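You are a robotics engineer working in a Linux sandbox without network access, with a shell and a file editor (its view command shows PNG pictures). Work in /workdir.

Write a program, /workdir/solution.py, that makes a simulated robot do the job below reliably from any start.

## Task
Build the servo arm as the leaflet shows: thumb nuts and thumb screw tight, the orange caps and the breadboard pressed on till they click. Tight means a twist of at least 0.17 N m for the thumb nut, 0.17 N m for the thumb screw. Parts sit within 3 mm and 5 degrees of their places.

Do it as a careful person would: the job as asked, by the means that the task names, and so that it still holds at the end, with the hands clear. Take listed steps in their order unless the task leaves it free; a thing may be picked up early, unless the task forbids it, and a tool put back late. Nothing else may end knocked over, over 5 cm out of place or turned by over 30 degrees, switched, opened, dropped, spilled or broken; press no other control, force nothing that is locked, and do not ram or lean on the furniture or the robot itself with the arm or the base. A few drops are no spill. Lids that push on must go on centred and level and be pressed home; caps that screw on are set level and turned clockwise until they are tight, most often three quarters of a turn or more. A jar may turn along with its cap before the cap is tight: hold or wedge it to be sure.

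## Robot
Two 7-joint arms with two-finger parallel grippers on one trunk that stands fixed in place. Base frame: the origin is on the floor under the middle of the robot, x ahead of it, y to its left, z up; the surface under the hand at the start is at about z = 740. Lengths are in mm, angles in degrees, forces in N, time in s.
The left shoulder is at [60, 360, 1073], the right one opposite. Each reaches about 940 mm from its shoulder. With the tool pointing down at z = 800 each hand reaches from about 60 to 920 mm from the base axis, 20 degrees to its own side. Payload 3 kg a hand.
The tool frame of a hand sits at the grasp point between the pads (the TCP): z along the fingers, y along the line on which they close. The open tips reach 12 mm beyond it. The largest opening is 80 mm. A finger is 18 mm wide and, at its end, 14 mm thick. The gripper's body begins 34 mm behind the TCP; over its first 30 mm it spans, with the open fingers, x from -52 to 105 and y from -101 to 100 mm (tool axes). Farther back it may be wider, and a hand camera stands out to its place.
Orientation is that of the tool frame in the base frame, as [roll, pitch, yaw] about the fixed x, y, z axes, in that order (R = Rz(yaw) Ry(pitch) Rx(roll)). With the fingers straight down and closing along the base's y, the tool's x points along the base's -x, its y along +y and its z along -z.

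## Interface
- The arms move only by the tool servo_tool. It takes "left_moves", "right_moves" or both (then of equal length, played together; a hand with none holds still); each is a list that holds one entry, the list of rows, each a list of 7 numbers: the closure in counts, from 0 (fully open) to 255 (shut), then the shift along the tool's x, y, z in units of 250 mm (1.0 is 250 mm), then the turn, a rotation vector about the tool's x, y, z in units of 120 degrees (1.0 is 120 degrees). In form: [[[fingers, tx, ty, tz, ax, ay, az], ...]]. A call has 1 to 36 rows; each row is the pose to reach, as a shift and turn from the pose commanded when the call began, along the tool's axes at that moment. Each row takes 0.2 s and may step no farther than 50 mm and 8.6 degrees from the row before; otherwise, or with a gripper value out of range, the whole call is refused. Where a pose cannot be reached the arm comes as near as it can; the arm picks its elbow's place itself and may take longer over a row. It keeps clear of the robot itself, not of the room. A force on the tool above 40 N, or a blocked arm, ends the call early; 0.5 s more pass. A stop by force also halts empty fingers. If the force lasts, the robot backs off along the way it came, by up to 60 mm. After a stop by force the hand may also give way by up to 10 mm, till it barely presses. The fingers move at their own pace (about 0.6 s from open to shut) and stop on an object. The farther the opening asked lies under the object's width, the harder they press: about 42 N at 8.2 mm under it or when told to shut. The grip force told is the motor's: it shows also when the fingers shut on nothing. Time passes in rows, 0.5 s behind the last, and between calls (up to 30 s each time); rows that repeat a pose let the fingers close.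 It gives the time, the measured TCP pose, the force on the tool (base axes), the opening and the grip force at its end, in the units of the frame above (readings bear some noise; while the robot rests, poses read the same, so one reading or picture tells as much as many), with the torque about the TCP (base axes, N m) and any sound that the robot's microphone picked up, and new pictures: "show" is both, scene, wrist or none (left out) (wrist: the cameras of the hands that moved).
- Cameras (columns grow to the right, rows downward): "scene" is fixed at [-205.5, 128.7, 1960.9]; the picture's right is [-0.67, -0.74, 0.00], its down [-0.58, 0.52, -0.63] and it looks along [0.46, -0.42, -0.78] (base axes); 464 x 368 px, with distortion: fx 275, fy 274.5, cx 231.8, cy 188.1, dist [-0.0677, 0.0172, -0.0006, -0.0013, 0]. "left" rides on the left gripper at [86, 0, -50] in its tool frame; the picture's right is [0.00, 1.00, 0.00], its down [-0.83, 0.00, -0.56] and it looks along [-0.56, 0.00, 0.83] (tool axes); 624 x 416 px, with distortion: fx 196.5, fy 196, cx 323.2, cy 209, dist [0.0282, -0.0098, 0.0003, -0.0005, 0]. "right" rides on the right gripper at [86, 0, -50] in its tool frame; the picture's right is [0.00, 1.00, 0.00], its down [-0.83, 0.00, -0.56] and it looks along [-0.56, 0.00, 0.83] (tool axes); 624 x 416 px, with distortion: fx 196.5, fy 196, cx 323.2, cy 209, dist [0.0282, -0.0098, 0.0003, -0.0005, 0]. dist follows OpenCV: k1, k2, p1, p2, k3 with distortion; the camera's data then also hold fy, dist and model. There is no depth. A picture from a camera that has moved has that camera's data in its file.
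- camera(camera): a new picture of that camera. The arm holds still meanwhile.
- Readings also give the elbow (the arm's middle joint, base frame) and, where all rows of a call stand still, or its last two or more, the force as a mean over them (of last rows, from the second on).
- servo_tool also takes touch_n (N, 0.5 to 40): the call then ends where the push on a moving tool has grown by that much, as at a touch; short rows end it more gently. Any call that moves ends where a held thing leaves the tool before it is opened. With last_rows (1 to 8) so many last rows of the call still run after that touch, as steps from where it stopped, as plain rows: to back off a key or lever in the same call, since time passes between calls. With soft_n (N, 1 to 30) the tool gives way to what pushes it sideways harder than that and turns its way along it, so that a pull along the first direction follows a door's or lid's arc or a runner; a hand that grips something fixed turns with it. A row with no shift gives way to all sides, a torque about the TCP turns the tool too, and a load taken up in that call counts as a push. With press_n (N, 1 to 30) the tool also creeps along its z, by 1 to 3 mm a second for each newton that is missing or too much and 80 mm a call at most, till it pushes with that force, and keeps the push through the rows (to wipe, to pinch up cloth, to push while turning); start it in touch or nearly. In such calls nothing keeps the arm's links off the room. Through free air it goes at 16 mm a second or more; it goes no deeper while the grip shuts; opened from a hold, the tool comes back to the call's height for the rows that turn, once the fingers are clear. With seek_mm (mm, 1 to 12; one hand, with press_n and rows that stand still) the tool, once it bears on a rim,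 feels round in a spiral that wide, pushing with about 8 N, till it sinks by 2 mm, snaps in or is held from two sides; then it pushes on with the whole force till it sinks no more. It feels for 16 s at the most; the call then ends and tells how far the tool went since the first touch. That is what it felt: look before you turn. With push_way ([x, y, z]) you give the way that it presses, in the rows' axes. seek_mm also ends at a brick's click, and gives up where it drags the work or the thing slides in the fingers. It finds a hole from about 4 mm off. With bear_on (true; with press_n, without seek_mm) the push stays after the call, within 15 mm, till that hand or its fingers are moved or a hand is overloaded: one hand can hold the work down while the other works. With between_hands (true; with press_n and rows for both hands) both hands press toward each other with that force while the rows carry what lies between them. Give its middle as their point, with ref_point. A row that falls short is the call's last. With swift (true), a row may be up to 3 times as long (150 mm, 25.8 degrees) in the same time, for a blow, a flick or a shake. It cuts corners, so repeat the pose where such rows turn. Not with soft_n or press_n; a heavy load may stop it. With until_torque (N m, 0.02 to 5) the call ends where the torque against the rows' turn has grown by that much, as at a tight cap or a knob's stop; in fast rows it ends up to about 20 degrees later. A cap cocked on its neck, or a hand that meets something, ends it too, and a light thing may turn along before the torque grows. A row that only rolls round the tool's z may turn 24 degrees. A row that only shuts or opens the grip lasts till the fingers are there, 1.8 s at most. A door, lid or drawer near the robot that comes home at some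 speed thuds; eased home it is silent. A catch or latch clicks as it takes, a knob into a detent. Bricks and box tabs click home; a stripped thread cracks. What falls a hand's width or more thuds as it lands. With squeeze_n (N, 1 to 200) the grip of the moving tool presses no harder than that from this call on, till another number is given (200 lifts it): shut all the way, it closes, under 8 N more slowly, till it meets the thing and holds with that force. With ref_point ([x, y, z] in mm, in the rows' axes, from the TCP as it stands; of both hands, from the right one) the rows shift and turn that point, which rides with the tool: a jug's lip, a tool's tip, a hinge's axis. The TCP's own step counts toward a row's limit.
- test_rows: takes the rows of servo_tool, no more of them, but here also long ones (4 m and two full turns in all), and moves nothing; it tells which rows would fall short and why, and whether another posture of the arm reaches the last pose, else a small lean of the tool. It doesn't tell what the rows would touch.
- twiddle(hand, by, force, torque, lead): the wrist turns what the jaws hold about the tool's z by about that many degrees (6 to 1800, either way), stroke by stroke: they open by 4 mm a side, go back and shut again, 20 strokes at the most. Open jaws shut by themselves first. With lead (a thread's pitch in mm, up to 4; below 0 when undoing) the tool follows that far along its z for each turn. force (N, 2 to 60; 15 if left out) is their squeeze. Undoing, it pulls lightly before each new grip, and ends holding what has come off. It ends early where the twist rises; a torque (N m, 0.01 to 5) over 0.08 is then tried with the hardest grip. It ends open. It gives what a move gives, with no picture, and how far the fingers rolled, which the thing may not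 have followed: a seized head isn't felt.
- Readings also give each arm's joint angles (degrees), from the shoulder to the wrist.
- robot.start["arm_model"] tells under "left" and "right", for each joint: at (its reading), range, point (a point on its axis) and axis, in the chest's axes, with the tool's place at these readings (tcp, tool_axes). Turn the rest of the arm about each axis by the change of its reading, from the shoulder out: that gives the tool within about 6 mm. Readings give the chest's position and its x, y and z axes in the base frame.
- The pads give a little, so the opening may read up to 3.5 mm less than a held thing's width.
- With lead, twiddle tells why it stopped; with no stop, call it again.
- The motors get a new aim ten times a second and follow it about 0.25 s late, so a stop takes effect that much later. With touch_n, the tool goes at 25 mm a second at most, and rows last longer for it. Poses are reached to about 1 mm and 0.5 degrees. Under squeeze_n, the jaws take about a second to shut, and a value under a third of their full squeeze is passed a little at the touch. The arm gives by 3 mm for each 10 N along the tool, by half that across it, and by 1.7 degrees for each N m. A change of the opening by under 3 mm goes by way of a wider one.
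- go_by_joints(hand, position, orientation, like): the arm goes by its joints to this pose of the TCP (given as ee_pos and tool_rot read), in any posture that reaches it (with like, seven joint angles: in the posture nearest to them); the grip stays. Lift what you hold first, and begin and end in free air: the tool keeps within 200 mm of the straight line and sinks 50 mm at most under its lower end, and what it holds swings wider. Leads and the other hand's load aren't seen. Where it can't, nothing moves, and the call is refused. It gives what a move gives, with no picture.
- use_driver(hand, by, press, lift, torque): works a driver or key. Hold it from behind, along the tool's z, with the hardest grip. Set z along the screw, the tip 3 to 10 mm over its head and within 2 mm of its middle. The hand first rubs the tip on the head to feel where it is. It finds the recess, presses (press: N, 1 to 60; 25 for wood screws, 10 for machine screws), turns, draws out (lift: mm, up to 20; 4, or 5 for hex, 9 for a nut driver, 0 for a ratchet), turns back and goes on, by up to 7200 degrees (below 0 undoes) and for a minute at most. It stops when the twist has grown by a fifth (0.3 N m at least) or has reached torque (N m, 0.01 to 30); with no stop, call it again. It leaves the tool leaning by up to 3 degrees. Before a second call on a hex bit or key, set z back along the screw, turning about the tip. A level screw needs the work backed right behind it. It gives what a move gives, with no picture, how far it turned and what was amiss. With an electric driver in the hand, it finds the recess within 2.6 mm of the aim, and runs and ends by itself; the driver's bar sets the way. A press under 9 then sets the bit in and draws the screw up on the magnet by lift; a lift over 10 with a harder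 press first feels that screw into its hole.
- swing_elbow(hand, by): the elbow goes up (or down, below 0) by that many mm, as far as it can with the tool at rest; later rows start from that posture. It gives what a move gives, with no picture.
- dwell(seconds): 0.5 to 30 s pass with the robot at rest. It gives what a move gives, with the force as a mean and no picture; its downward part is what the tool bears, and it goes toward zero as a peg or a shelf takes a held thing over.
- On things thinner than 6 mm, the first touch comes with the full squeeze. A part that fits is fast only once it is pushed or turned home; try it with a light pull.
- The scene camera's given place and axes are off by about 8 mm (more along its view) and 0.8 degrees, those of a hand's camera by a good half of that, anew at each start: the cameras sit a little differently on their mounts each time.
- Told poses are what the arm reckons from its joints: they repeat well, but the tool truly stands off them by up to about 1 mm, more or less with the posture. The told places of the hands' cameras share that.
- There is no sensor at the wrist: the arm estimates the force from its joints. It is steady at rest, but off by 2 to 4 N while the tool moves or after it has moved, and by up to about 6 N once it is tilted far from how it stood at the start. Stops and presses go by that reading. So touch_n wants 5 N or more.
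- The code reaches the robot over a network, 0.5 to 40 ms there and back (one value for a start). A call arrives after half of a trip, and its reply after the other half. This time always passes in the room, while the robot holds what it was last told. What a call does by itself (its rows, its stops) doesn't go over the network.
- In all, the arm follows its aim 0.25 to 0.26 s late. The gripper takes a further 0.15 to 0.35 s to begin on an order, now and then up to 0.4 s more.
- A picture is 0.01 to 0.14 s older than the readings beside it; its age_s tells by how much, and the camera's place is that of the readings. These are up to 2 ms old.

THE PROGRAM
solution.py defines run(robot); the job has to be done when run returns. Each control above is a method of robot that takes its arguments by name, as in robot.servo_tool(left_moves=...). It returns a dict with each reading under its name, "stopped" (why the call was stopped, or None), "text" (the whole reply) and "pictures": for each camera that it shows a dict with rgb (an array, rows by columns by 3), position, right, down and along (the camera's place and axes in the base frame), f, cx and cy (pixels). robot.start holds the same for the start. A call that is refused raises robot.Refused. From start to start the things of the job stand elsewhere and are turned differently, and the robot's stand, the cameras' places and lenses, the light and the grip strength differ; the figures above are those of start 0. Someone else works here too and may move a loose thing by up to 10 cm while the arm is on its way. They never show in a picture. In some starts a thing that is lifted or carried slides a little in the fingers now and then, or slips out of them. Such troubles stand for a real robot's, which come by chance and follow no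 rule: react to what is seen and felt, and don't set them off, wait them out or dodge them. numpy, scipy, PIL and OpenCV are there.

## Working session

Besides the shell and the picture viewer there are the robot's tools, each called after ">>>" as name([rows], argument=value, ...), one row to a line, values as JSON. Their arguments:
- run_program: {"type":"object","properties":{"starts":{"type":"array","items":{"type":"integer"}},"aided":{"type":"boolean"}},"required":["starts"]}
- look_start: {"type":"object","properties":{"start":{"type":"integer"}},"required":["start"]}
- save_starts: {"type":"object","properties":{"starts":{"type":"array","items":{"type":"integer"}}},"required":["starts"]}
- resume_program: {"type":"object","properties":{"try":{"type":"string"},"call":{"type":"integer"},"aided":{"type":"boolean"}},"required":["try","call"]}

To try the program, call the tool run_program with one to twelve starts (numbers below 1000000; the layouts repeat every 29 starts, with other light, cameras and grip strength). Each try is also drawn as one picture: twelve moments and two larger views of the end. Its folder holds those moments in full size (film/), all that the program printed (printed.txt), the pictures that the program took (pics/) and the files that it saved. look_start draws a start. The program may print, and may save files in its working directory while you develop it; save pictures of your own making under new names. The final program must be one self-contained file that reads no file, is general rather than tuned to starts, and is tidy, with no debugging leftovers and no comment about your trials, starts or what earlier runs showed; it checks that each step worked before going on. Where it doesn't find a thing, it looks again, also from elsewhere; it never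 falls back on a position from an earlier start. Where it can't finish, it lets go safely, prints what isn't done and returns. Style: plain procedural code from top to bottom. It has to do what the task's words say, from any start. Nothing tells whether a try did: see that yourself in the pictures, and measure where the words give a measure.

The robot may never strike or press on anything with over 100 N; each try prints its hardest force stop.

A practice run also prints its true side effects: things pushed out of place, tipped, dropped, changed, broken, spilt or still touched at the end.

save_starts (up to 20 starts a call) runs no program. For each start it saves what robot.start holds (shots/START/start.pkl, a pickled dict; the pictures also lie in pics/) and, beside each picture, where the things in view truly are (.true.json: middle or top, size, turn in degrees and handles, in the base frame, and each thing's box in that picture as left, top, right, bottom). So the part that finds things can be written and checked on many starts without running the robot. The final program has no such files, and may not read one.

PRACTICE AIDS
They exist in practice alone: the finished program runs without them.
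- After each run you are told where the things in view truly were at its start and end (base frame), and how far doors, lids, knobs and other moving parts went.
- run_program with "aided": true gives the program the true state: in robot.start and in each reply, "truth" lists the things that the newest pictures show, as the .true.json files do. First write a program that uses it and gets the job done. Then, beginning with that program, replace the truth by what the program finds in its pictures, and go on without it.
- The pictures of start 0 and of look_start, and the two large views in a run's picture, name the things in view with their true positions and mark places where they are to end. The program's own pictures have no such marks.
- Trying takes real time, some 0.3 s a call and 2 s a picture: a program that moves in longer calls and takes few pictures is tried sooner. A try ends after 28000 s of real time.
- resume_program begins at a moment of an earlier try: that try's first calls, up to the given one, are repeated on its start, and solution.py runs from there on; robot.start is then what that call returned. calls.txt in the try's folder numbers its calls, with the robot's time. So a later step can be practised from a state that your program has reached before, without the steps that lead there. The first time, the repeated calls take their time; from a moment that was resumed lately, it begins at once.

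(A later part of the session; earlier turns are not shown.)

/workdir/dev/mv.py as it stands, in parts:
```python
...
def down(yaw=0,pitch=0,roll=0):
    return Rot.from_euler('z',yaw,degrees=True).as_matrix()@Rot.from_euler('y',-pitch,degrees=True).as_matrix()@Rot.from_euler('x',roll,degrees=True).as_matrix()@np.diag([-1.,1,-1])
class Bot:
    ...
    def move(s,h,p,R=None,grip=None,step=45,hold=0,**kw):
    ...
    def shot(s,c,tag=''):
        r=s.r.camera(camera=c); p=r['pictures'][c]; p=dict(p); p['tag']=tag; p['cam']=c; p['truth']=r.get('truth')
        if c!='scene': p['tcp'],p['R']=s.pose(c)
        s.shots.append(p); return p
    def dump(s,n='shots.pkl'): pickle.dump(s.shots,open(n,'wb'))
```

View /workdir/start0/pics/000_scene.png

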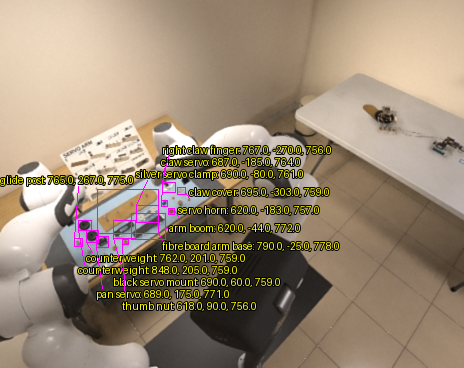

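View /workdir/view/leaf0.png

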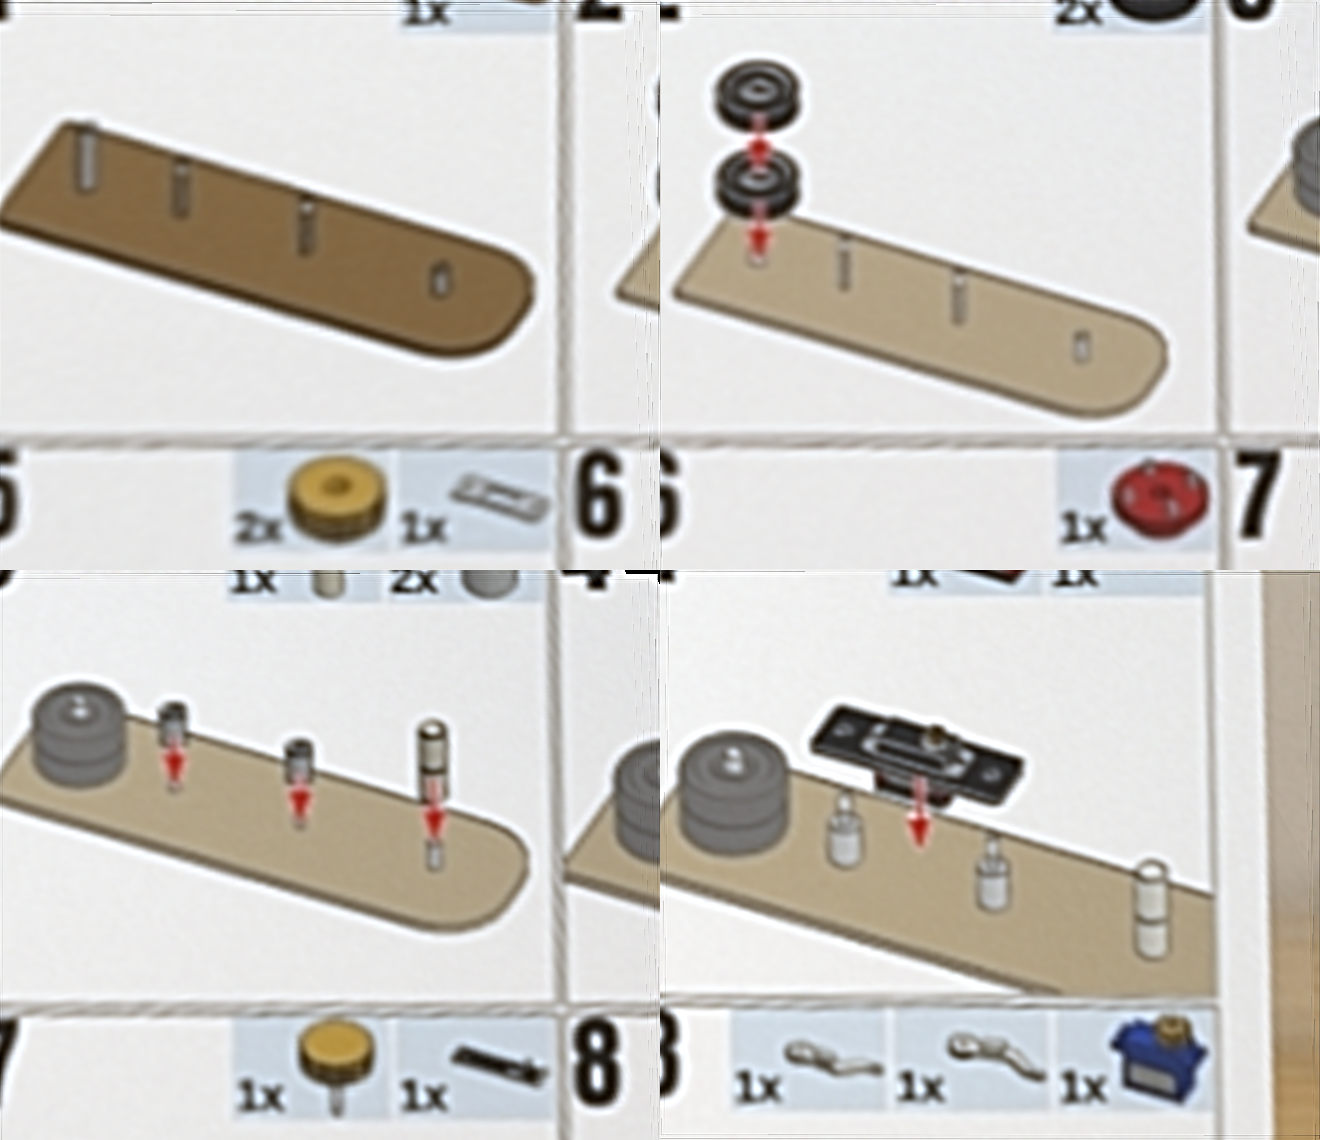

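View /workdir/view/left.png

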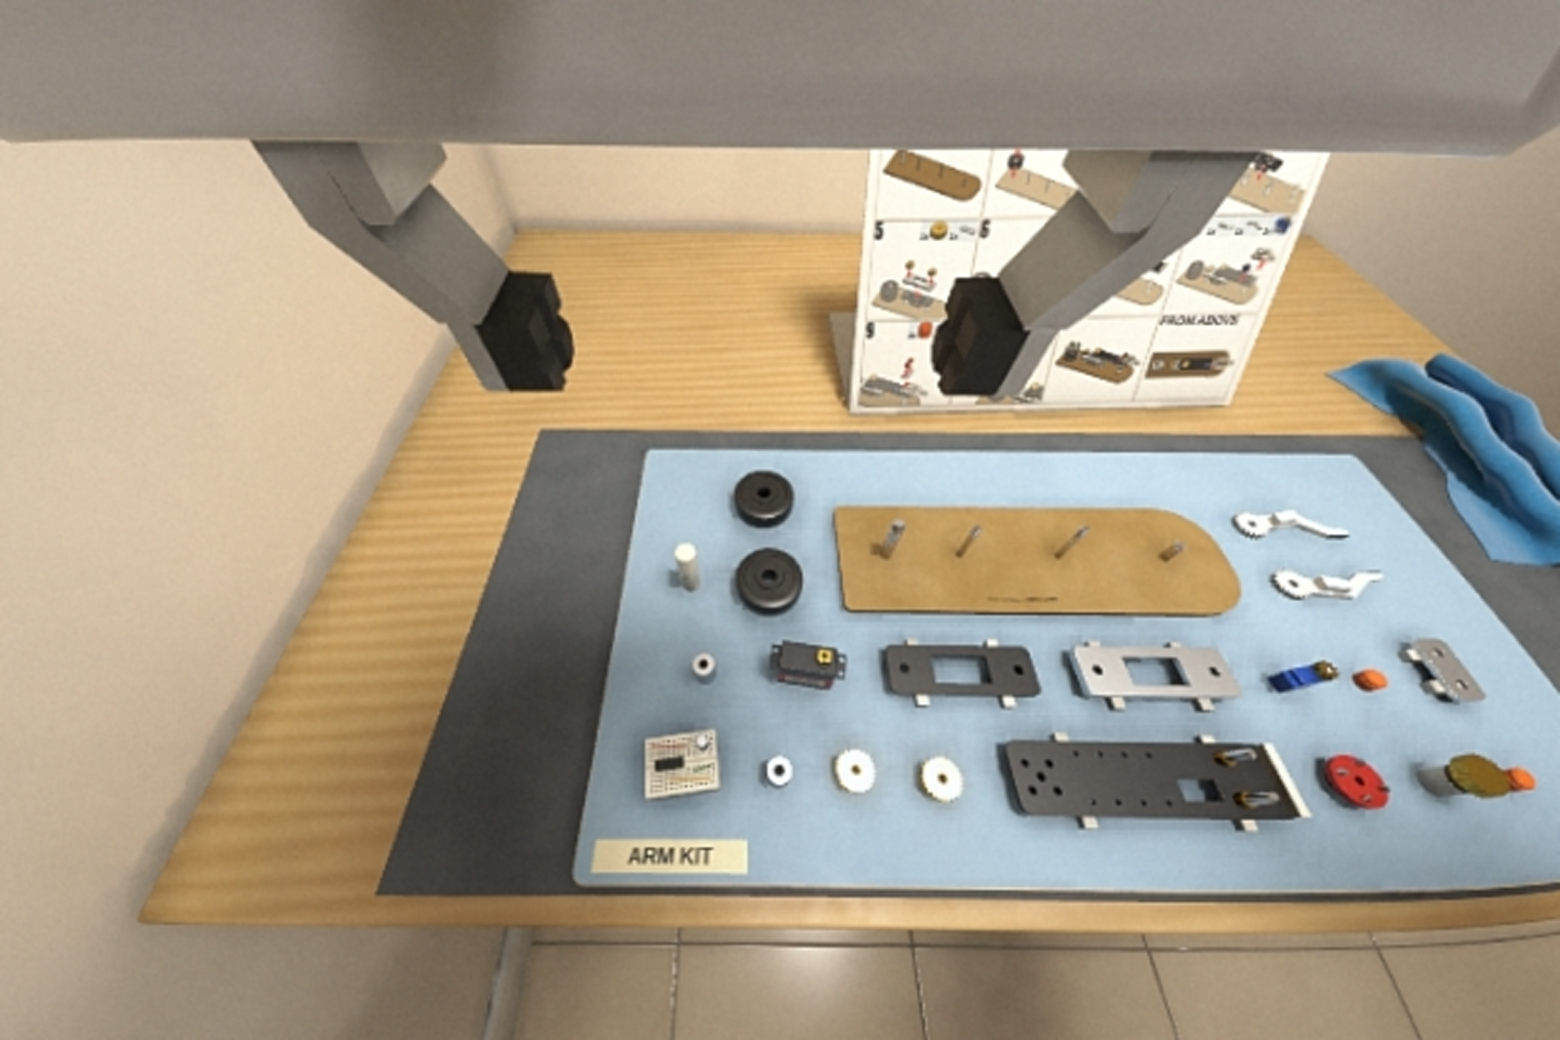

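View /workdir/view/leaf1.png

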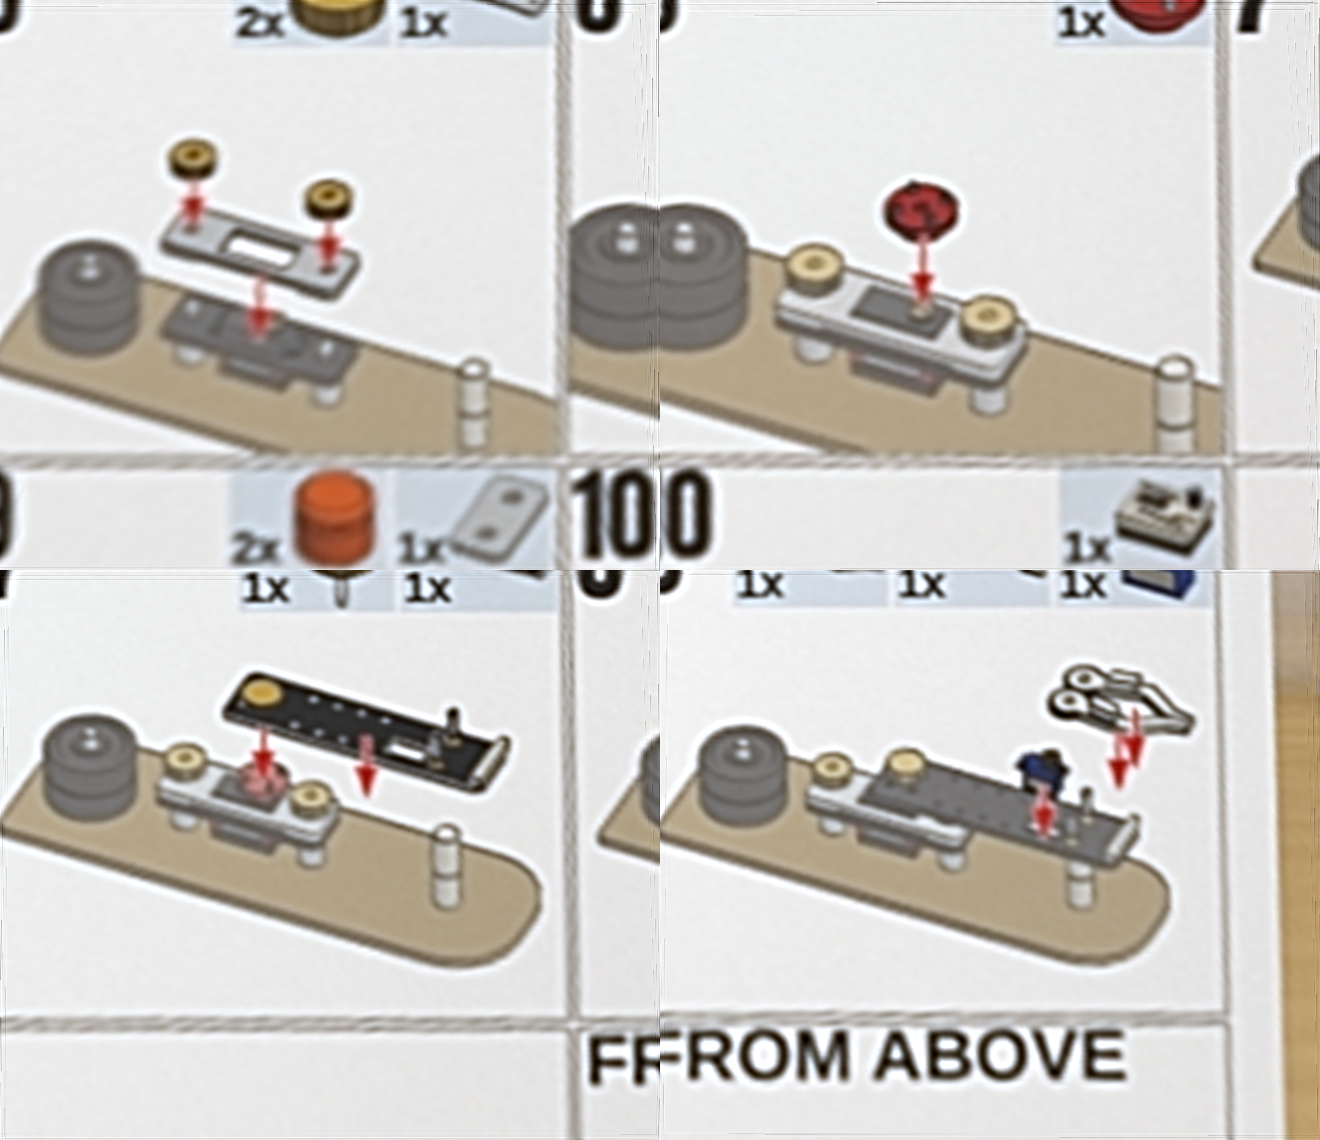

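View /workdir/view/leaf2.png

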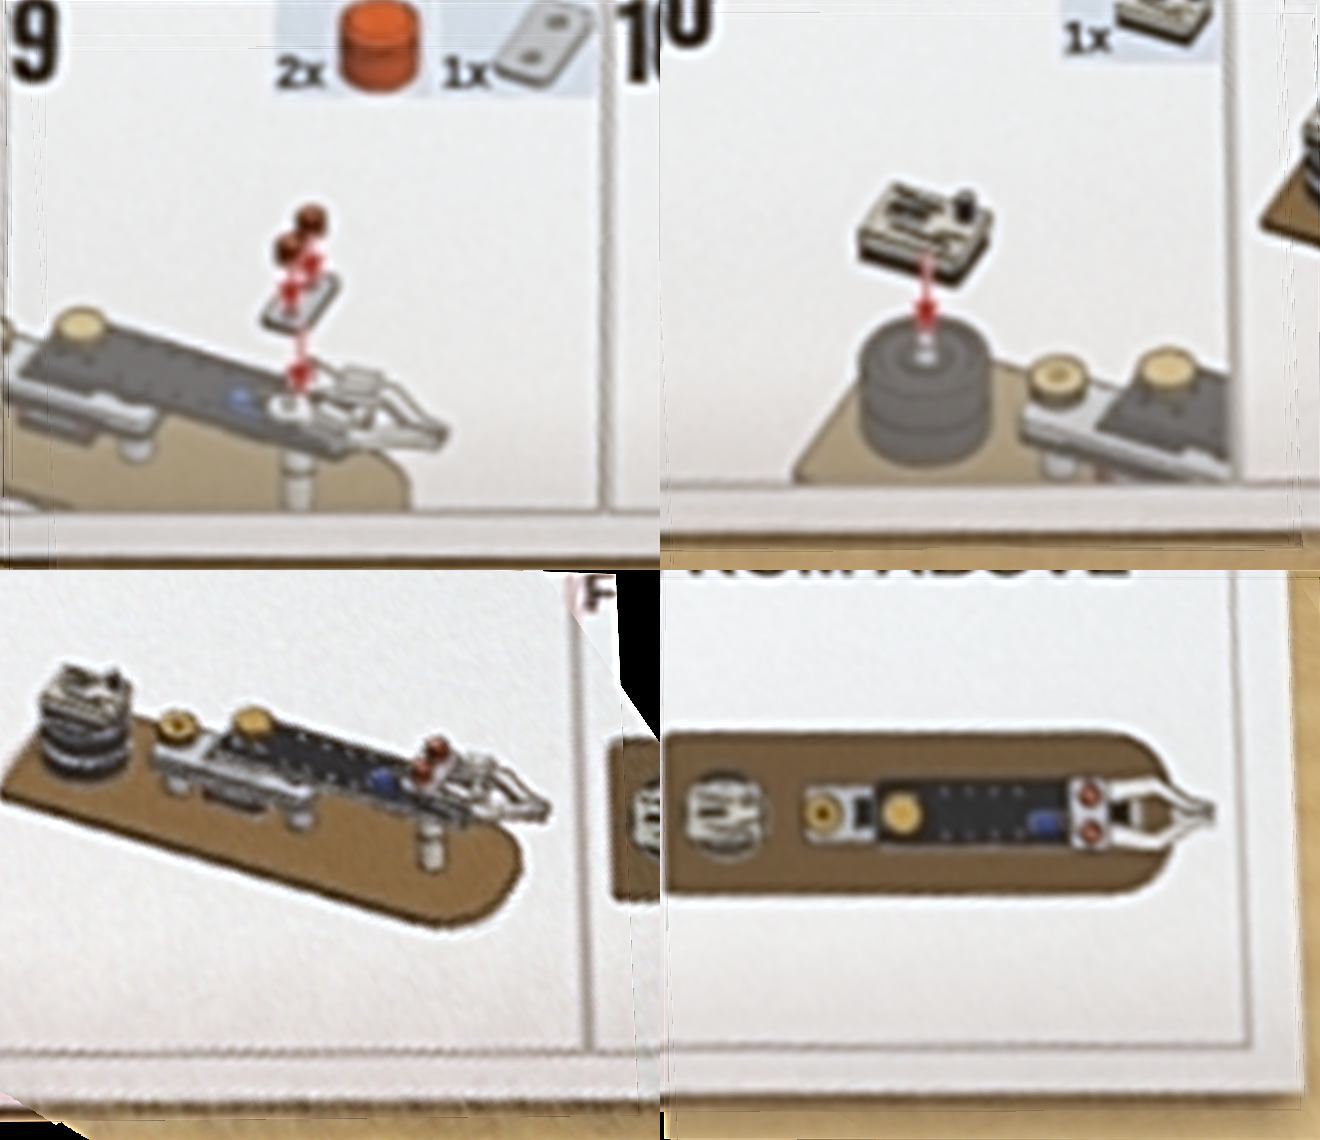

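View /workdir/view/m.png

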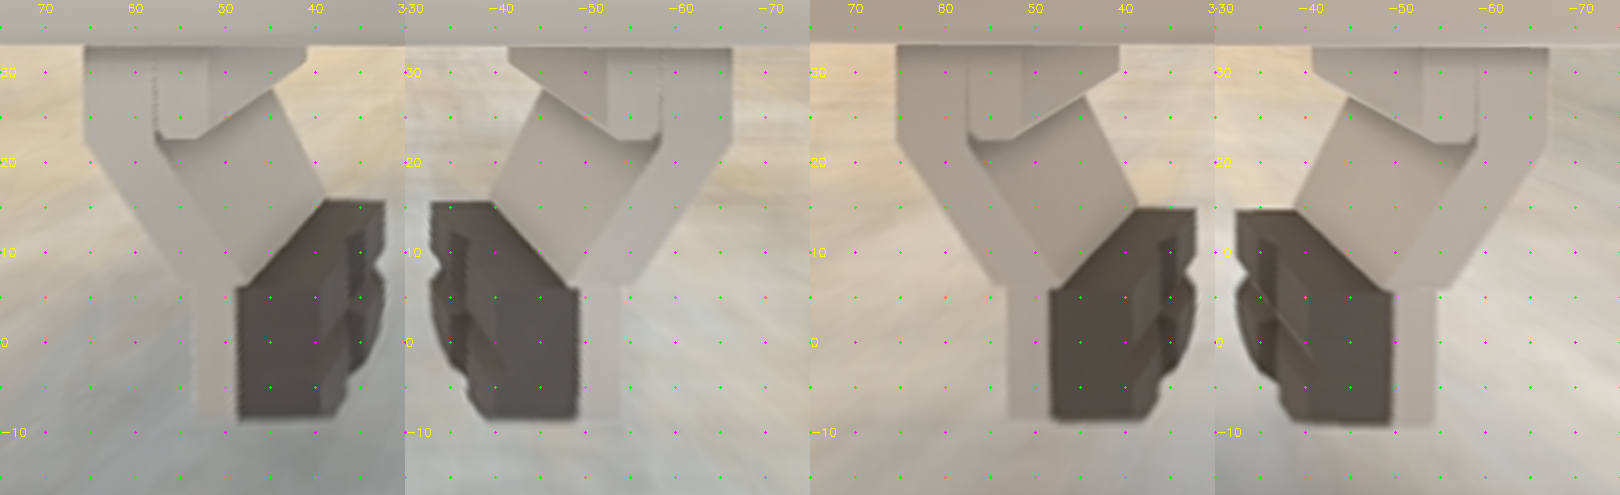

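```bash
cd /workdir; cat > /tmp/a.py <<'E'
import pickle, json, numpy as np, glob
for s in range(0,31):
    d=pickle.load(open(f'shots/{s}/start.pkl','rb'))
    T={}
    for f in glob.glob(f'shots/{s}/pics/*.true.json'):
        j=json.load(open(f))
        for t in (j if isinstance(j,list) else j.get('things',j)):
            T.setdefault(t['name'],t)
    if s==0: print(d.keys()); print(list(T.values())[0]); print(d['text'][:1500])
    b=T['fibreboard arm base']
    print(s,d['left_ee_pos'],d['right_ee_pos'],d['chest position'],[b[k] for k in b if k in('middle','turn','turn_deg','yaw')], d['left_gripper_width'],d['right_gripper_width'])
E
python /tmp/a.py; cat dev/ba.py | head -30; python - <<'E'
import pickle
Q,dbg,g,he,C=pickle.load(open('/workdir/dev/gfit.pkl','rb'))
pre=None
for n in g:
    a,b=n.split('.')
    if a!=pre: print('\n'+a+':',end=' '); pre=a
    print(f'{b}={g[n]:.2f}',end=' ')
print([q['tag'] for q in Q])
E
```

```text
dict_keys(['stopped', 'text', 'time', 'left_ee_pos', 'left_tool_rot', 'left_ft_force', 'left_torque', 'left_gripper_width', 'left_finger_force', 'left_joint angles', 'left_elbow', 'right_ee_pos', 'right_tool_rot', 'right_ft_force', 'right_torque', 'right_gripper_width', 'right_finger_force', 'right_joint angles', 'right_elbow', 'chest position', 'chest axes', 'pictures', 'arm_model'])
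{'name': 'fibreboard arm base', 'centre': [790.0, -25.0, 778.0], 'size': [330.0, 104.0, 58.0], 'yaw': -90.0, 'tilt': 0, 'foot_top_z': [749.0, 807.0], 'box': [97, 189, 158, 233]}
time: 0.0
left_ee_pos: [659.8, 216.9, 1066.9]
left_tool_rot: [180.0, 0.0, -180.0]
left_ft_force: [0.0, 0.0, 0.0]
left_torque: [0.0, 0.0, 0.0]
left_gripper_width: 80.1
left_finger_force: 0.0
left_joint angles: [9.1, 12.1, 4.7, 103.5, -1.1, 64.5, 14.1]
left_elbow: [203.9, 329.8, 1365.0]
right_ee_pos: [541.4, -214.1, 1061.2]
right_tool_rot: [-179.9, 0.0, -179.9]
right_ft_force: [0.0, 0.0, 0.0]
right_torque: [0.0, 0.0, 0.0]
right_gripper_width: 80.1
right_finger_force: 0.1
right_joint angles: [11.0, -6.9, 5.8, 128.0, 0.7, 58.9, 16.2]
right_elbow: [100.7, -343.9, 1396.9]
chest position: [0.2, -0.0, 1073.0]
chest axes: [[1.0, -0.0004, 0.0], [0.0004, 1.0, 0.0], [0.0, 0.0, 1.0]]
0 [659.8, 216.9, 1066.9] [541.4, -214.1, 1061.2] [0.2, -0.0, 1073.0] [-90.0] 80.1 80.1
1 [529.6, 283.7, 1053.4] [628.2, -205.7, 1030.9] [-0.0, 0.1, 1073.0] [-90.0] 80.0 80.0
2 [533.5, 255.8, 1097.3] [533.7, -229.2, 1041.4] [0.0, -0.0, 1072.9] [-90.0] 80.0 80.0
3 [520.4, 293.8, 1056.8] [534.5, -254.8, 1022.3] [-0.1, -0.1, 1073.0] [-90.0] 80.2 80.2
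4 [461.1, 263.4, 1085.6] [503.9, -213.0, 1004.5] [-0.1, -0.3, 1072.9] [-90.0] 80.0 80.0
5 [614.7, 258.8, 992.3] [628.0, -206.8, 996.7] [-0.1, -0.2, 1073.0] [-90.0] 80.1 80.1
6 [643.9, 237.1, 1035.4] [534.4, -267.0, 1026.0] [0.1, -0.1, 1073.0] [-90.0] 80.1 80.1
7 [601.5, 245.4, 999.1] [591.6, -294.7, 1088.6] [0.1, 0.0, 1073.0] [-90.0] 80.0 80.0
8 [506.4, 260.9, 1080.3] [525.3, -186.5, 1065.4] [-0.0, 0.0, 1073.1] [-90.0] 80.1 80.1
9 [630.6, 228.3, 1022.9] [502.8, -228.2, 1015.9] [0.1, -0.1, 1073.0] [-90.0] 80.0 80.0
10 [647.3, 247.1, 1062.3] [494.7, -199.1, 1030.2] [0.0, 0.0, 1073.0] [-90.0] 80.0 80.0
11 [647.7, 213.5, 993.0] [591.8, -234.8, 1018.4] [0.1, 0.1, 1073.1] [-90.0] 80.1 80.1
12 [574.6, 240.2, 1017.0] [611.6, -189.5, 1094.4] [-0.1, -0.0, 1073.1] [-90.0] 80.2 80.2
13 [515.0, 183.8, 1069.8] [490.7, -224.2, 1060.9] [-0.1, -0.0, 1072.9] [-90.0] 80.0 80.0
14 [503.2, 276.7, 1092.2] [657.6, -232.0, 1095.3] [-0.1, 0.2, 1073.1] [-90.0] 80.0 80.0
15 [513.0, 219.6, 1090.0] [590.2, -176.4, 1062.9] [0.2, 0.2, 1073.0] [-90.0] 80.0 80.0
16 [561.6, 185.4, 1021.1] [522.5, -171.4, 1067.6] [-0.0, -0.1, 1073.0] [-90.0] 80.0 80.0
17 [493.5, 238.2, 1093.6] [563.2, -180.2, 1070.0] [-0.1, 0.0, 1072.8] [-91.0] 80.0 80.0
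18 [492.6, 220.6, 1091.4] [488.5, -205.8, 1025.8] [-0.0, 0.1, 1073.0] [-90.0] 80.0 80.0
19 [567.1, 200.9, 1033.9] [502.7, -171.2, 1062.3] [0.1, 0.0, 1073.0] [-90.0] 80.0 80.0
20 [543.4, 265.7, 989.1] [515.4, -172.7, 1090.5] [0.0, 0.1, 1073.2] [-90.0] 80.0 80.0
21 [573.6, 255.2, 1082.8] [500.4, -251.3, 1045.2] [-0.0, -0.1, 1073.1] [-90.0] 80.1 80.1
22 [629.6, 301.1, 1060.6] [629.6, -229.7, 1011.0] [-0.1, 0.0, 1072.9] [-90.0] 80.2 80.2
23 [586.0, 326.7, 1078.8] [484.5, -208.4, 1073.0] [0.1, -0.0, 1073.2] [-90.0] 79.9 79.9
24 [467.6, 261.0, 1035.3] [536.3, -261.3, 1037.1] [-0.1, 0.0, 1073.0] [-89.0] 79.9 79.9
25 [503.6, 270.3, 1078.6] [603.4, -229.7, 1072.4] [-0.2, -0.0, 1073.0] [-90.0] 79.9 79.9
26 [499.5, 266.6, 1071.4] [639.2, -260.8, 1073.3] [-0.2, -0.1, 1072.9] [-90.0] 79.9 79.9
27 [577.8, 188.3, 1054.8] [552.9, -282.6, 1007.5] [0.0, 0.1, 1072.9] [-90.0] 80.0 80.0
28 [518.1, 281.4, 1065.4] [539.4, -237.7, 1008.2] [-0.1, -0.0, 1073.1] [-90.0] 80.0 80.0
29 [573.6, 258.8, 1075.7] [631.4, -226.9, 1026.2] [0.1, 0.2, 1073.1] [-90.0] 79.9 79.9
30 [635.4, 245.5, 1069.4] [580.6, -292.2, 1086.5] [-0.2, -0.2, 1073.1] [-90.0] 80.0 80.0
import sys; sys.path.insert(0,'/workdir/dev')
from geo import *; from mv import *
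from scipy.optimize import least_squares
np.set_printoptions(precision=2,suppress=True,linewidth=200)
MASK=np.ones((416,624),np.uint8)*255
cv2.fillPoly(MASK,[np.array([[60,416],[60,360],[190,245],[265,245],[265,325],[190,365],[450,365],[380,325],[380,245],[450,245],[570,360],[624,360],[624,416]]),np.array([[0,350],[624,350],[624,416],[0,416]])],0)
def corrected(p,x):
    q=dict(p); R=Rc(p); 
    q['position']=p['position']+R.T@x[:3]
    R2=Rot.from_rotvec(np.radians(x[3:6])).as_matrix().T@R
    q['right'],q['down'],q['along']=R2
    return q
def matches(S):
    sift=cv2.SIFT_create(contrastThreshold=0.015); F=[]
    for p in S:
        g=cv2.resize(cv2.cvtColor(p['rgb'],cv2.COLOR_RGB2GRAY),None,fx=2,fy=2,interpolation=cv2.INTER_CUBIC)
        k,d=sift.detectAndCompute(g,cv2.resize(MASK,None,fx=2,fy=2))
        uv=(np.array([a.pt for a in k])-0.25+0.5)/2-0.5
        n=cv2.undistortPoints(uv.reshape(-1,1,2),K(p),p['dist']).reshape(-1,2)
        F.append((np.c_[n,np.ones(len(n))],d))
    M=[]; bf=cv2.BFMatcher()
    for i in range(len(S)):
        for j in range(i+1,len(S)):
            if np.linalg.norm(S[i]['tcp']-S[j]['tcp'])>160: continue
            m=[(a.queryIdx,a.trainIdx) for a,b in bf.knnMatch(F[i][1],F[j][1],k=2) if a.distance<0.7*b.distance]
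            for a,b in m: M.append((i,j,*F[i][0][a],*F[j][0][b]))
    return np.array(M)
def res(S,M,x,full=False):
    Q=[corrected(p,x) for p in S]
    P=np.array([q['position'] for q in Q]); R=np.array([Rc(q) for q in Q])

base: t=8.40 l=329.47 w=103.80 r1=6.01 r2=40.32 pegu=-124.81 pegh=57.64 pegr=4.95 pegrt=3.78 s1u=-61.92 s1h=52.70 s1r=2.95 s1rt=1.95 s2u=21.88 s2h=52.72 s2r=2.98 s2rt=1.97 pinu=111.92 pinh=25.23 pinr=3.96 pinrt=3.60 
@base: yaw=-90.16 x=789.88 y=-25.59 z=749.01 
cw: r=27.28 h1=18.66 h=19.82 hole=6.42 
@cw1: yaw=0.00 x=762.45 y=200.14 z=749.00 
@cw2: yaw=-0.00 x=848.35 y=203.93 z=749.00 
sleeve: r=7.90 h=23.42 hole=3.36 
@sl1: yaw=-0.00 x=620.67 y=196.49 z=749.00 
@sl2: yaw=0.00 x=688.73 y=249.31 z=749.00 
post: r=8.00 h=51.64 
@post: yaw=-0.00 x=765.60 y=266.14 z=749.00 
mount: hu=42.00 hr=3.49 l=107.85 w=35.86 r=5.10 t=4.85 wl=40.95 ww=21.02 wu=0.05 
@mount: yaw=-90.14 x=690.21 y=59.57 z=756.59 
clamp: hu=42.00 hr=3.52 l=107.75 w=35.85 r=5.10 t=7.75 wl=40.98 ww=20.97 wu=0.01 
@clamp: yaw=-90.16 x=689.83 y=-80.24 z=756.31 
pan: h=35.26 su=9.92 w=19.64 s=7.95 e=27.86 hu=23.87 hv=4.97 hr=1.85 l=39.46 el=53.92 ew=18.04 sh=43.55 shr=2.12 
@pan: yaw=-98.12 x=689.87 y=174.29 z=749.00 
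nut: r=12.21 h=13.71 hole=3.09 
@nut1: yaw=-0.00 x=618.36 y=89.71 z=749.00 
@nut2: yaw=-0.00 x=622.53 y=145.62 z=749.00 
horn: h=11.34 pu=7.97 pr=1.06 r=15.91 h0=6.99 hole=2.72 ph=16.67 
@horn: yaw=-70.08 x=619.76 y=-182.99 z=749.00 
boom: t=4.36 cu=-68.42 pu=7.99 pr=2.46 pinu=53.45 pinv=11.98 ch=11.56 ph=29.99 cr=2.64 wl=23.94 ww=12.88 wu=30.95 wv=-5.90 sr=1.55 s0=-40.45 sd=15.98 sv=13.98 l=173.07 w=43.79 r=7.52 bl=5.90 bw=41.85 bu=83.43 bh=11.92 colr=4.65 pinr=3.02 pinrt=2.00 
@boom: yaw=-90.11 x=619.99 y=-43.62 z=757.19 
cservo: h=21.29 su=5.46 e=17.98 l=22.41 w=11.70 el=31.94 ew=11.83 r0=4.51 r1=6.45 w0=1.84 w1=1.20 ph=-0.16 gh=29.14 scr=1.94 sch=29.89 
@cservo: yaw=-79.98 x=686.65 y=-184.68 z=749.00 
fingR: hu=-34.40 hv=1.25 t=5.56 a0=-21.68 b0=-7.65 a1=9.59 b1=-10.79 a2=30.12 b2=3.96 a3=45.39 b3=7.20 a4=45.44 b4=11.79 a5=26.94 b5=11.94 a6=7.45 b6=0.32 a7=-21.68 b7=6.31 c0=-17.47 d0=-4.81 c1=1.64 d1=-8.33 c2=1.66 d2=0.45 c3=-17.50 d3=4.34 r0=10.76 r1=13.04 w0=2.22 w1=1.27 ph=-4.53 hole=3.28 h=13.69 
@fingR: yaw=-90.09 x=766.06 y=-269.62 z=749.00 
fingL: hu=-34.34 hv=-0.95 t=5.52 a0=-21.75 b0=-7.64 a1=9.72 b1=-10.78 a2=29.99 b2=3.94 a3=45.45 b3=7.44 a4=45.48 b4=11.89 a5=26.94 b5=11.95 a6=7.53 b6=0.42 a7=-21.90 b7=6.39 c0=-17.53 d0=-4.86 c1=1.73 d1=-8.33 c2=1.73 d2=0.45 c3=-17.47 d3=4.17 r0=11.37 r1=10.86 w0=1.57 w1=0.74 ph=-4.66 hole=3.22 h=13.77 
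@fingL: yaw=-89.97 x=828.25 y=-269.73 z=749.00 
cover: hv=11.98 hr=3.51 l=23.93 w=45.91 r=5.03 t=3.89 
@cover: yaw=-90.14 x=694.37 y=-302.82 z=756.68 
bread: h=16.39 l=46.83 w=34.75 h0=8.76 cl=19.50 cw=6.99 cu=-7.66 cv=0.04 ch=19.40 kr=3.28 ku=15.00 kv=9.06 kh=28.67 
@bread: yaw=-82.12 x=625.79 y=260.45 z=749.00 
screw: r=12.26 h=32.66 
@screw: yaw=0.00 x=619.58 y=-244.78 z=749.00 
cap: r=6.97 h=10.16 
@cap: yaw=0.00 x=687.48 y=-242.95 z=749.00 ['cw_top', 'cw_obl', 'cw_y-75', 'cw_y75', 'post_top', 'post_obl', 'post_y-75', 'post_y75', 'pan_top', 'pan_obl', 'pan_y-75', 'pan_y75', 'sleeve_top', 'sleeve_obl', 'sleeve_y-75', 'sleeve_y75', 'bread_top', 'bread_obl', 'bread_y-75', 'bread_y75', 'nut_top', 'nut_obl', 'nut_y-75', 'nut_y75', 'mount_top', 'mount_obl', 'mount_y-75', 'mount_y75', 'peg_top', 'peg_obl', 'peg_y-75', 'peg_y75', 'stud1_top', 'stud1_obl', 'stud1_y-75', 'stud1_y75', 'clamp_top', 'clamp_obl', 'clamp_y-75', 'clamp_y75', 'stud2_top', 'stud2_obl', 'stud2_y-75', 'stud2_y75', 'pin_top', 'pin_obl', 'pin_y-75', 'pin_y75', 'boomL_top', 'boomL_obl', 'boomL_y-75', 'boomL_y75', 'boomR_top', 'boomR_obl', 'boomR_y-75', 'boomR_y75', 'horn_top', 'horn_obl', 'horn_y-75', 'horn_y75', 'cservo_top', 'cservo_obl', 'cservo_y-75', 'cservo_y75', 'screw_top', 'screw_obl', 'screw_y-75', 'screw_y75', 'cap_top', 'cap_obl', 'cap_y-75', 'cap_y75', 'cover_top', 'cover_obl', 'cover_y-75', 'cover_y75', 'fingR_top', 'fingR_obl', 'fingR_y-75', 'fingR_y75', 'fingL_top', 'fingL_obl', 'fingL_y-75', 'fingL_y75']
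```

```bash
mkdir -p /workdir/dev/src; cd /workdir/dev/src; cat > 10_head.py <<'E'
"""Builds the servo arm from the kit on the mat, in the order of its leaflet.

Lengths are in mm and angles in degrees; a pose is a 4 x 4 matrix. A part's frame lies in the
middle of its underside, with x along its length. A hand's frame is its tool frame turned over:
z points away from the finger tips, y is the line on which they close, the camera is on the -x side.
Pixels are complex numbers (column + 1j * row). Parts are found and measured by fitting the edges
of their models to the pictures of the hand cameras.
"""
import itertools

import cv2
import numpy as np
from numpy.linalg import inv, norm
from scipy.spatial.transform import Rotation


class Trouble(Exception):
    """The job cannot go on."""


# ------------------------------------------------------------------ poses

def pose(x=0, y=0, z=0, yaw=0, pitch=0, roll=0):
    matrix = np.eye(4)
    matrix[:3, :3] = Rotation.from_euler('xyz', [roll, pitch, yaw], degrees=True).as_matrix()
    matrix[:3, 3] = x, y, z
    return matrix


def nudge(vector):
    """The pose given by a shift and a rotation vector."""
    matrix = pose(*vector[:3])
    matrix[:3, :3] = Rotation.from_rotvec(vector[3:], degrees=True).as_matrix()
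    return matrix


def as_vector(matrix):
    return np.r_[matrix[:3, 3], Rotation.from_matrix(matrix[:3, :3]).as_rotvec(degrees=True)]


def carry(matrix, points):
    return points @ matrix[:3, :3].T + matrix[:3, 3]


def raised(matrix, by):
    return pose(z=by) @ matrix


def yaw_of(matrix):
    return np.degrees(np.arctan2(matrix[1, 0], matrix[0, 0]))


def wrap(angle, period=360):
    return (angle + period / 2) % period - period / 2


def grid(*axes):
    return np.array(list(itertools.product(*axes)), float)


def span(half, step):
    count = int(round(half / step))
    return np.arange(-count, count + 1) * step

E
cat > 20_kit.py <<'E'

# ------------------------------------------------------------------ the kit

def ring(radius, x=0, y=0):
    angles = np.arange(28) * np.pi / 14
    return np.c_[x + radius * np.cos(angles), y + radius * np.sin(angles)]


def oblong(length, width, x=0, y=0, back=0, front=0):
    """A rectangle whose corners at -x and +x are rounded by `back` and `front`."""
    corners = []
    for k, (sx, sy, radius) in enumerate(((1, 1, front), (-1, 1, back), (-1, -1, back), (1, -1, front))):
        angles = np.radians(90 * k + np.linspace(0, 90, 7 if radius else 1))
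        corners.append(np.c_[x + sx * (length / 2 - radius) + radius * np.cos(angles),
                             y + sy * (width / 2 - radius) + radius * np.sin(angles)])
    return np.vstack(corners)


def gear(teeth, root, tip, x, y, phase=0):
    corners = []
    for k, (radius, side) in itertools.product(range(teeth), ((root, -1), (tip, -0.6), (tip, 0.6), (root, 1))):
        angle = np.radians(phase + k * 360 / teeth) + side / radius
        corners.append((x + radius * np.cos(angle), y + radius * np.sin(angle)))
    return np.array(corners)


def prism(outline, low, high, shows='', holes=()):
    """An upright solid. `shows` names its edges that a camera sees: top, bottom, sides."""
    outline = np.array(outline, float)
    hull = cv2.convexHull(outline.astype(np.float32))[:, 0].astype(float)
    normals = (np.roll(hull, -1, 0) - hull)[:, ::-1] * [1, -1]
    normals /= norm(normals, axis=1, keepdims=True)
    faces = np.vstack([np.c_[normals, np.zeros(len(hull)), -(normals * hull).sum(1)],
                       [0, 0, 1, -high], [0, 0, -1, low]])
    return dict(outline=outline, low=low, high=high, shows=shows, holes=holes, faces=faces)


def pin(radius, x, y, low, high):
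    """A round pin with a chamfered tip."""
    return [prism(ring(radius, x, y), low, high - 1, 's'), prism(ring(radius - 1.05, x, y), high - 1, high, 't')]


def plate(thickness):
    return [prism(oblong(108, 36, back=5, front=5), 0, thickness, 't',
                  [ring(3.5, 42), ring(3.5, -42), oblong(41, 21)])]


def claw_finger(side):
    arm = [(-21.7, -7.65), (9.65, -10.8), (30.1, 3.95), (45.4, 7.3), (45.45, 11.85), (26.95, 11.95), (7.5, 0.4),
           (-21.7, 6.35)]
    tab = [(-17.5, -4.8), (1.7, -8.3), (1.7, 0.45), (-17.5, 4.25)]
    return [prism(gear(20, 10.76, 13.04, -34.4, 1.15 * side, -4.5 * side), 0, 6, 't', [ring(3.3, -34.4, 1.15 * side)]),
            prism((np.array(arm) * [1, side])[::side], 0, 6, 't'),
            prism((np.array(tab) * [1, side])[::side], 6, 14, 't')]


SHAPES = {
    'base': [prism(oblong(329.6, 103.9, back=6, front=40), 0, 8.85, 'tb'), *pin(5, -125, 0, 9, 58),
             *pin(3, -62, 0, 9, 53), *pin(3, 22, 0, 9, 53), prism(ring(4, 112), 9, 25, 's')],
    'boom': [prism(oblong(173.2, 43.9, back=7.5, front=3), 0, 5, 't',
                   [ring(2.6, -68.5), oblong(24, 13, 31, -6)]
                   + [ring(2.5, x - 68.5, y) for x, y in grid((-8, 8), (-8, 8))]
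                   + [ring(1.55, x, y) for x, y in grid(np.arange(-40.5, 8, 16), (-14, 14))]),
             prism(oblong(6, 42, 83.5), 5, 12.4, 'tbs'),
             prism(ring(4.65, 53.5, 12), 5, 12, 't'), *pin(3, 53.5, 12, 12, 30.5),
             prism(ring(4.65, 53.5, -12), 5, 12, 't'), *pin(3, 53.5, -12, 12, 30.5)],
    'mount': plate(5),
    'clamp': plate(8),
    'counterweight': [prism(ring(27.35), 1, 19.1, 'ts'), prism(ring(26), 19.1, 20, '', [ring(6.4)])],
    'breadboard': [prism(oblong(46.9, 34.9), 9.1, 16.8, 'tbs'), prism(oblong(46.9, 34.9), 0, 9.1),
                   prism(oblong(19.5, 7, -7.7), 16.8, 19.8, 't'), prism(ring(3.3, 15, 9), 16.8, 29, 'ts')],
    'pan servo': [prism(oblong(39.5, 19.7), 0, 35.7, 'tbs'),
                  prism(oblong(54, 18), 26, 28.4, 't', [ring(1.9, x, y) for x, y in grid((-24, 24), (-5, 5))]),
                  prism(oblong(8, 8, 10), 36.7, 44, 'ts', [ring(2.1, 10)])],
    'right claw finger': claw_finger(1),
    'left claw finger': claw_finger(-1),
    'cover': [prism(oblong(24, 46, back=5, front=5), 0, 4, 't', [ring(3.5, 0, 12), ring(3.5, 0, -12)])],
    'horn': [prism(ring(16), 7.3, 11.7, 'tbs', [ring(2.7)]), prism(ring(7), 0, 7.3),
             *(prism(ring(1.1, x, y), 11.7, 17, 'ts') for x, y in grid((-8, 8), (-8, 8)))],
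    'claw servo': [prism(oblong(22.5, 11.8), 0, 21.7, 'tbs'), prism(oblong(32, 11.8), 16.4, 18.4, 't'),
                   prism(gear(10, 4.5, 6.5, 5.5, 0), 22.7, 29.5, 't'), prism(ring(1.95, 5.5), 29.5, 30.3, 't')],
    'thumb screw': [prism(ring(12.3), 0, 10, 'ts')],
    'thumb nut': [prism(ring(12.25), 4, 14, 'ts', [ring(3.1)]), prism(ring(7), 0, 4)],
    'glide post': [prism(ring(8), 0, 52, 'ts'), prism(ring(7), 52, 53)],
    'cap': [prism(ring(7), 0, 10.5, 'ts')],
    'sleeve': [prism(ring(7.9), 0, 23.85, 'ts', [ring(3.4)])],
}


def walk(outline, step):
    """Evenly spaced points of an outline, and its direction there."""
    corners = np.vstack([outline, outline[:1]])
    sides = np.diff(corners, axis=0)
    run = np.r_[0, np.cumsum(norm(sides, axis=1))]
    count = max(8, int(run[-1] / step))
    at = (np.arange(count) + 0.5) * run[-1] / count
    k = np.searchsorted(run, at) - 1
    ways = sides[k] / np.diff(run)[k, None]
    return corners[k] + ways * (at - run[k])[:, None], ways


def edge_table(shape):
    """Rows of point, direction, the normals of the two faces that meet there, and the prism's number."""
    rows = []
    for k, solid in enumerate(shape):
        low, high, shows = solid['low'], solid['high'], solid['shows']
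        loops = [(hole, high, 1) for hole in solid['holes']]
        loops += [(solid['outline'], z, up) for letter, z, up in (('t', high, 1), ('b', low, -1)) if letter in shows]
        for outline, z, up in loops:
            for (x, y), (dx, dy) in zip(*walk(outline, 1.3)):
                rows.append([x, y, z, dx, dy, 0, dy, -dx, 0, 0, 0, up, k])
        if 's' in shows:
            sides = np.roll(solid['outline'], -1, 0) - solid['outline']
            for (x, y), (ax, ay), (bx, by) in zip(solid['outline'], np.roll(sides, 1, 0), sides):
                for z in np.arange(low + 0.9, high, 1.8):
                    rows.append([x, y, z, 0, 0, 1, ay, -ax, 0, by, -bx, 0, k])
    return np.array(rows)


def top_points(shape):
    """Points all over a shape's upper faces: what a hand from above could meet."""
    points = []
    for solid in shape:
        inner = grid(span(170, 8), span(56, 8), [solid['high']])
        inside = (inner @ solid['faces'][:-2, :3].T + solid['faces'][:-2, 3]).max(1) < 0
        rim = walk(solid['outline'], 3)[0]
        points += [inner[inside], np.c_[rim, np.full(len(rim), solid['high'])]]
    return np.vstack(points)


def hand_shape(width):
    """What of a hand stands in its camera's view."""
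    fingers = [prism(oblong(20, thick, 0, side * (width + thick) / 2), low, high)
               for side in (-1, 1) for thick, low, high in ((15, -10, 7), (28, 7, 34))]
    return fingers + [prism(oblong(48, 206), 31, 90)]


SHAPES['pads'] = [prism(oblong(17.6, 8.9, 0, side * 44.45), -8.8, 6, 'tbs') for side in (-1, 1)]
EDGES = {kind: edge_table(shape) for kind, shape in SHAPES.items()}
TOPS = {kind: top_points(shape) for kind, shape in SHAPES.items()}

E
cat > /workdir/solution.py <<'E'
import sys
sys.path.insert(0,'/workdir/dev')
from mv import *
def run(robot):
    b=Bot(robot)
    for h,s in (('left',1),('right',-1)):
        p=dict(robot.start['pictures'][h]); p['cam']=h; p['tag']='start'; p['tcp'],p['R']=b.pose(h); p['truth']=robot.start.get('truth'); b.shots.append(p)
    b.move('right',[560,-430,980],down())
    for h,s in (('left',1),('right',-1)):
        for x,y,z,yaw in ((670,250,880,0),(790,230,870,0),(760,110,870,-90),(660,180,870,-90),(660,40,880,0),(740,-10,880,-30)):
            b.move(h,[x,s*y,z],down(s*yaw),hold=1); b.shot(h,f'{x},{y}')
        b.move(h,[560,s*430,980],down())
    b.dump()
E
```

```text
(no output)
```

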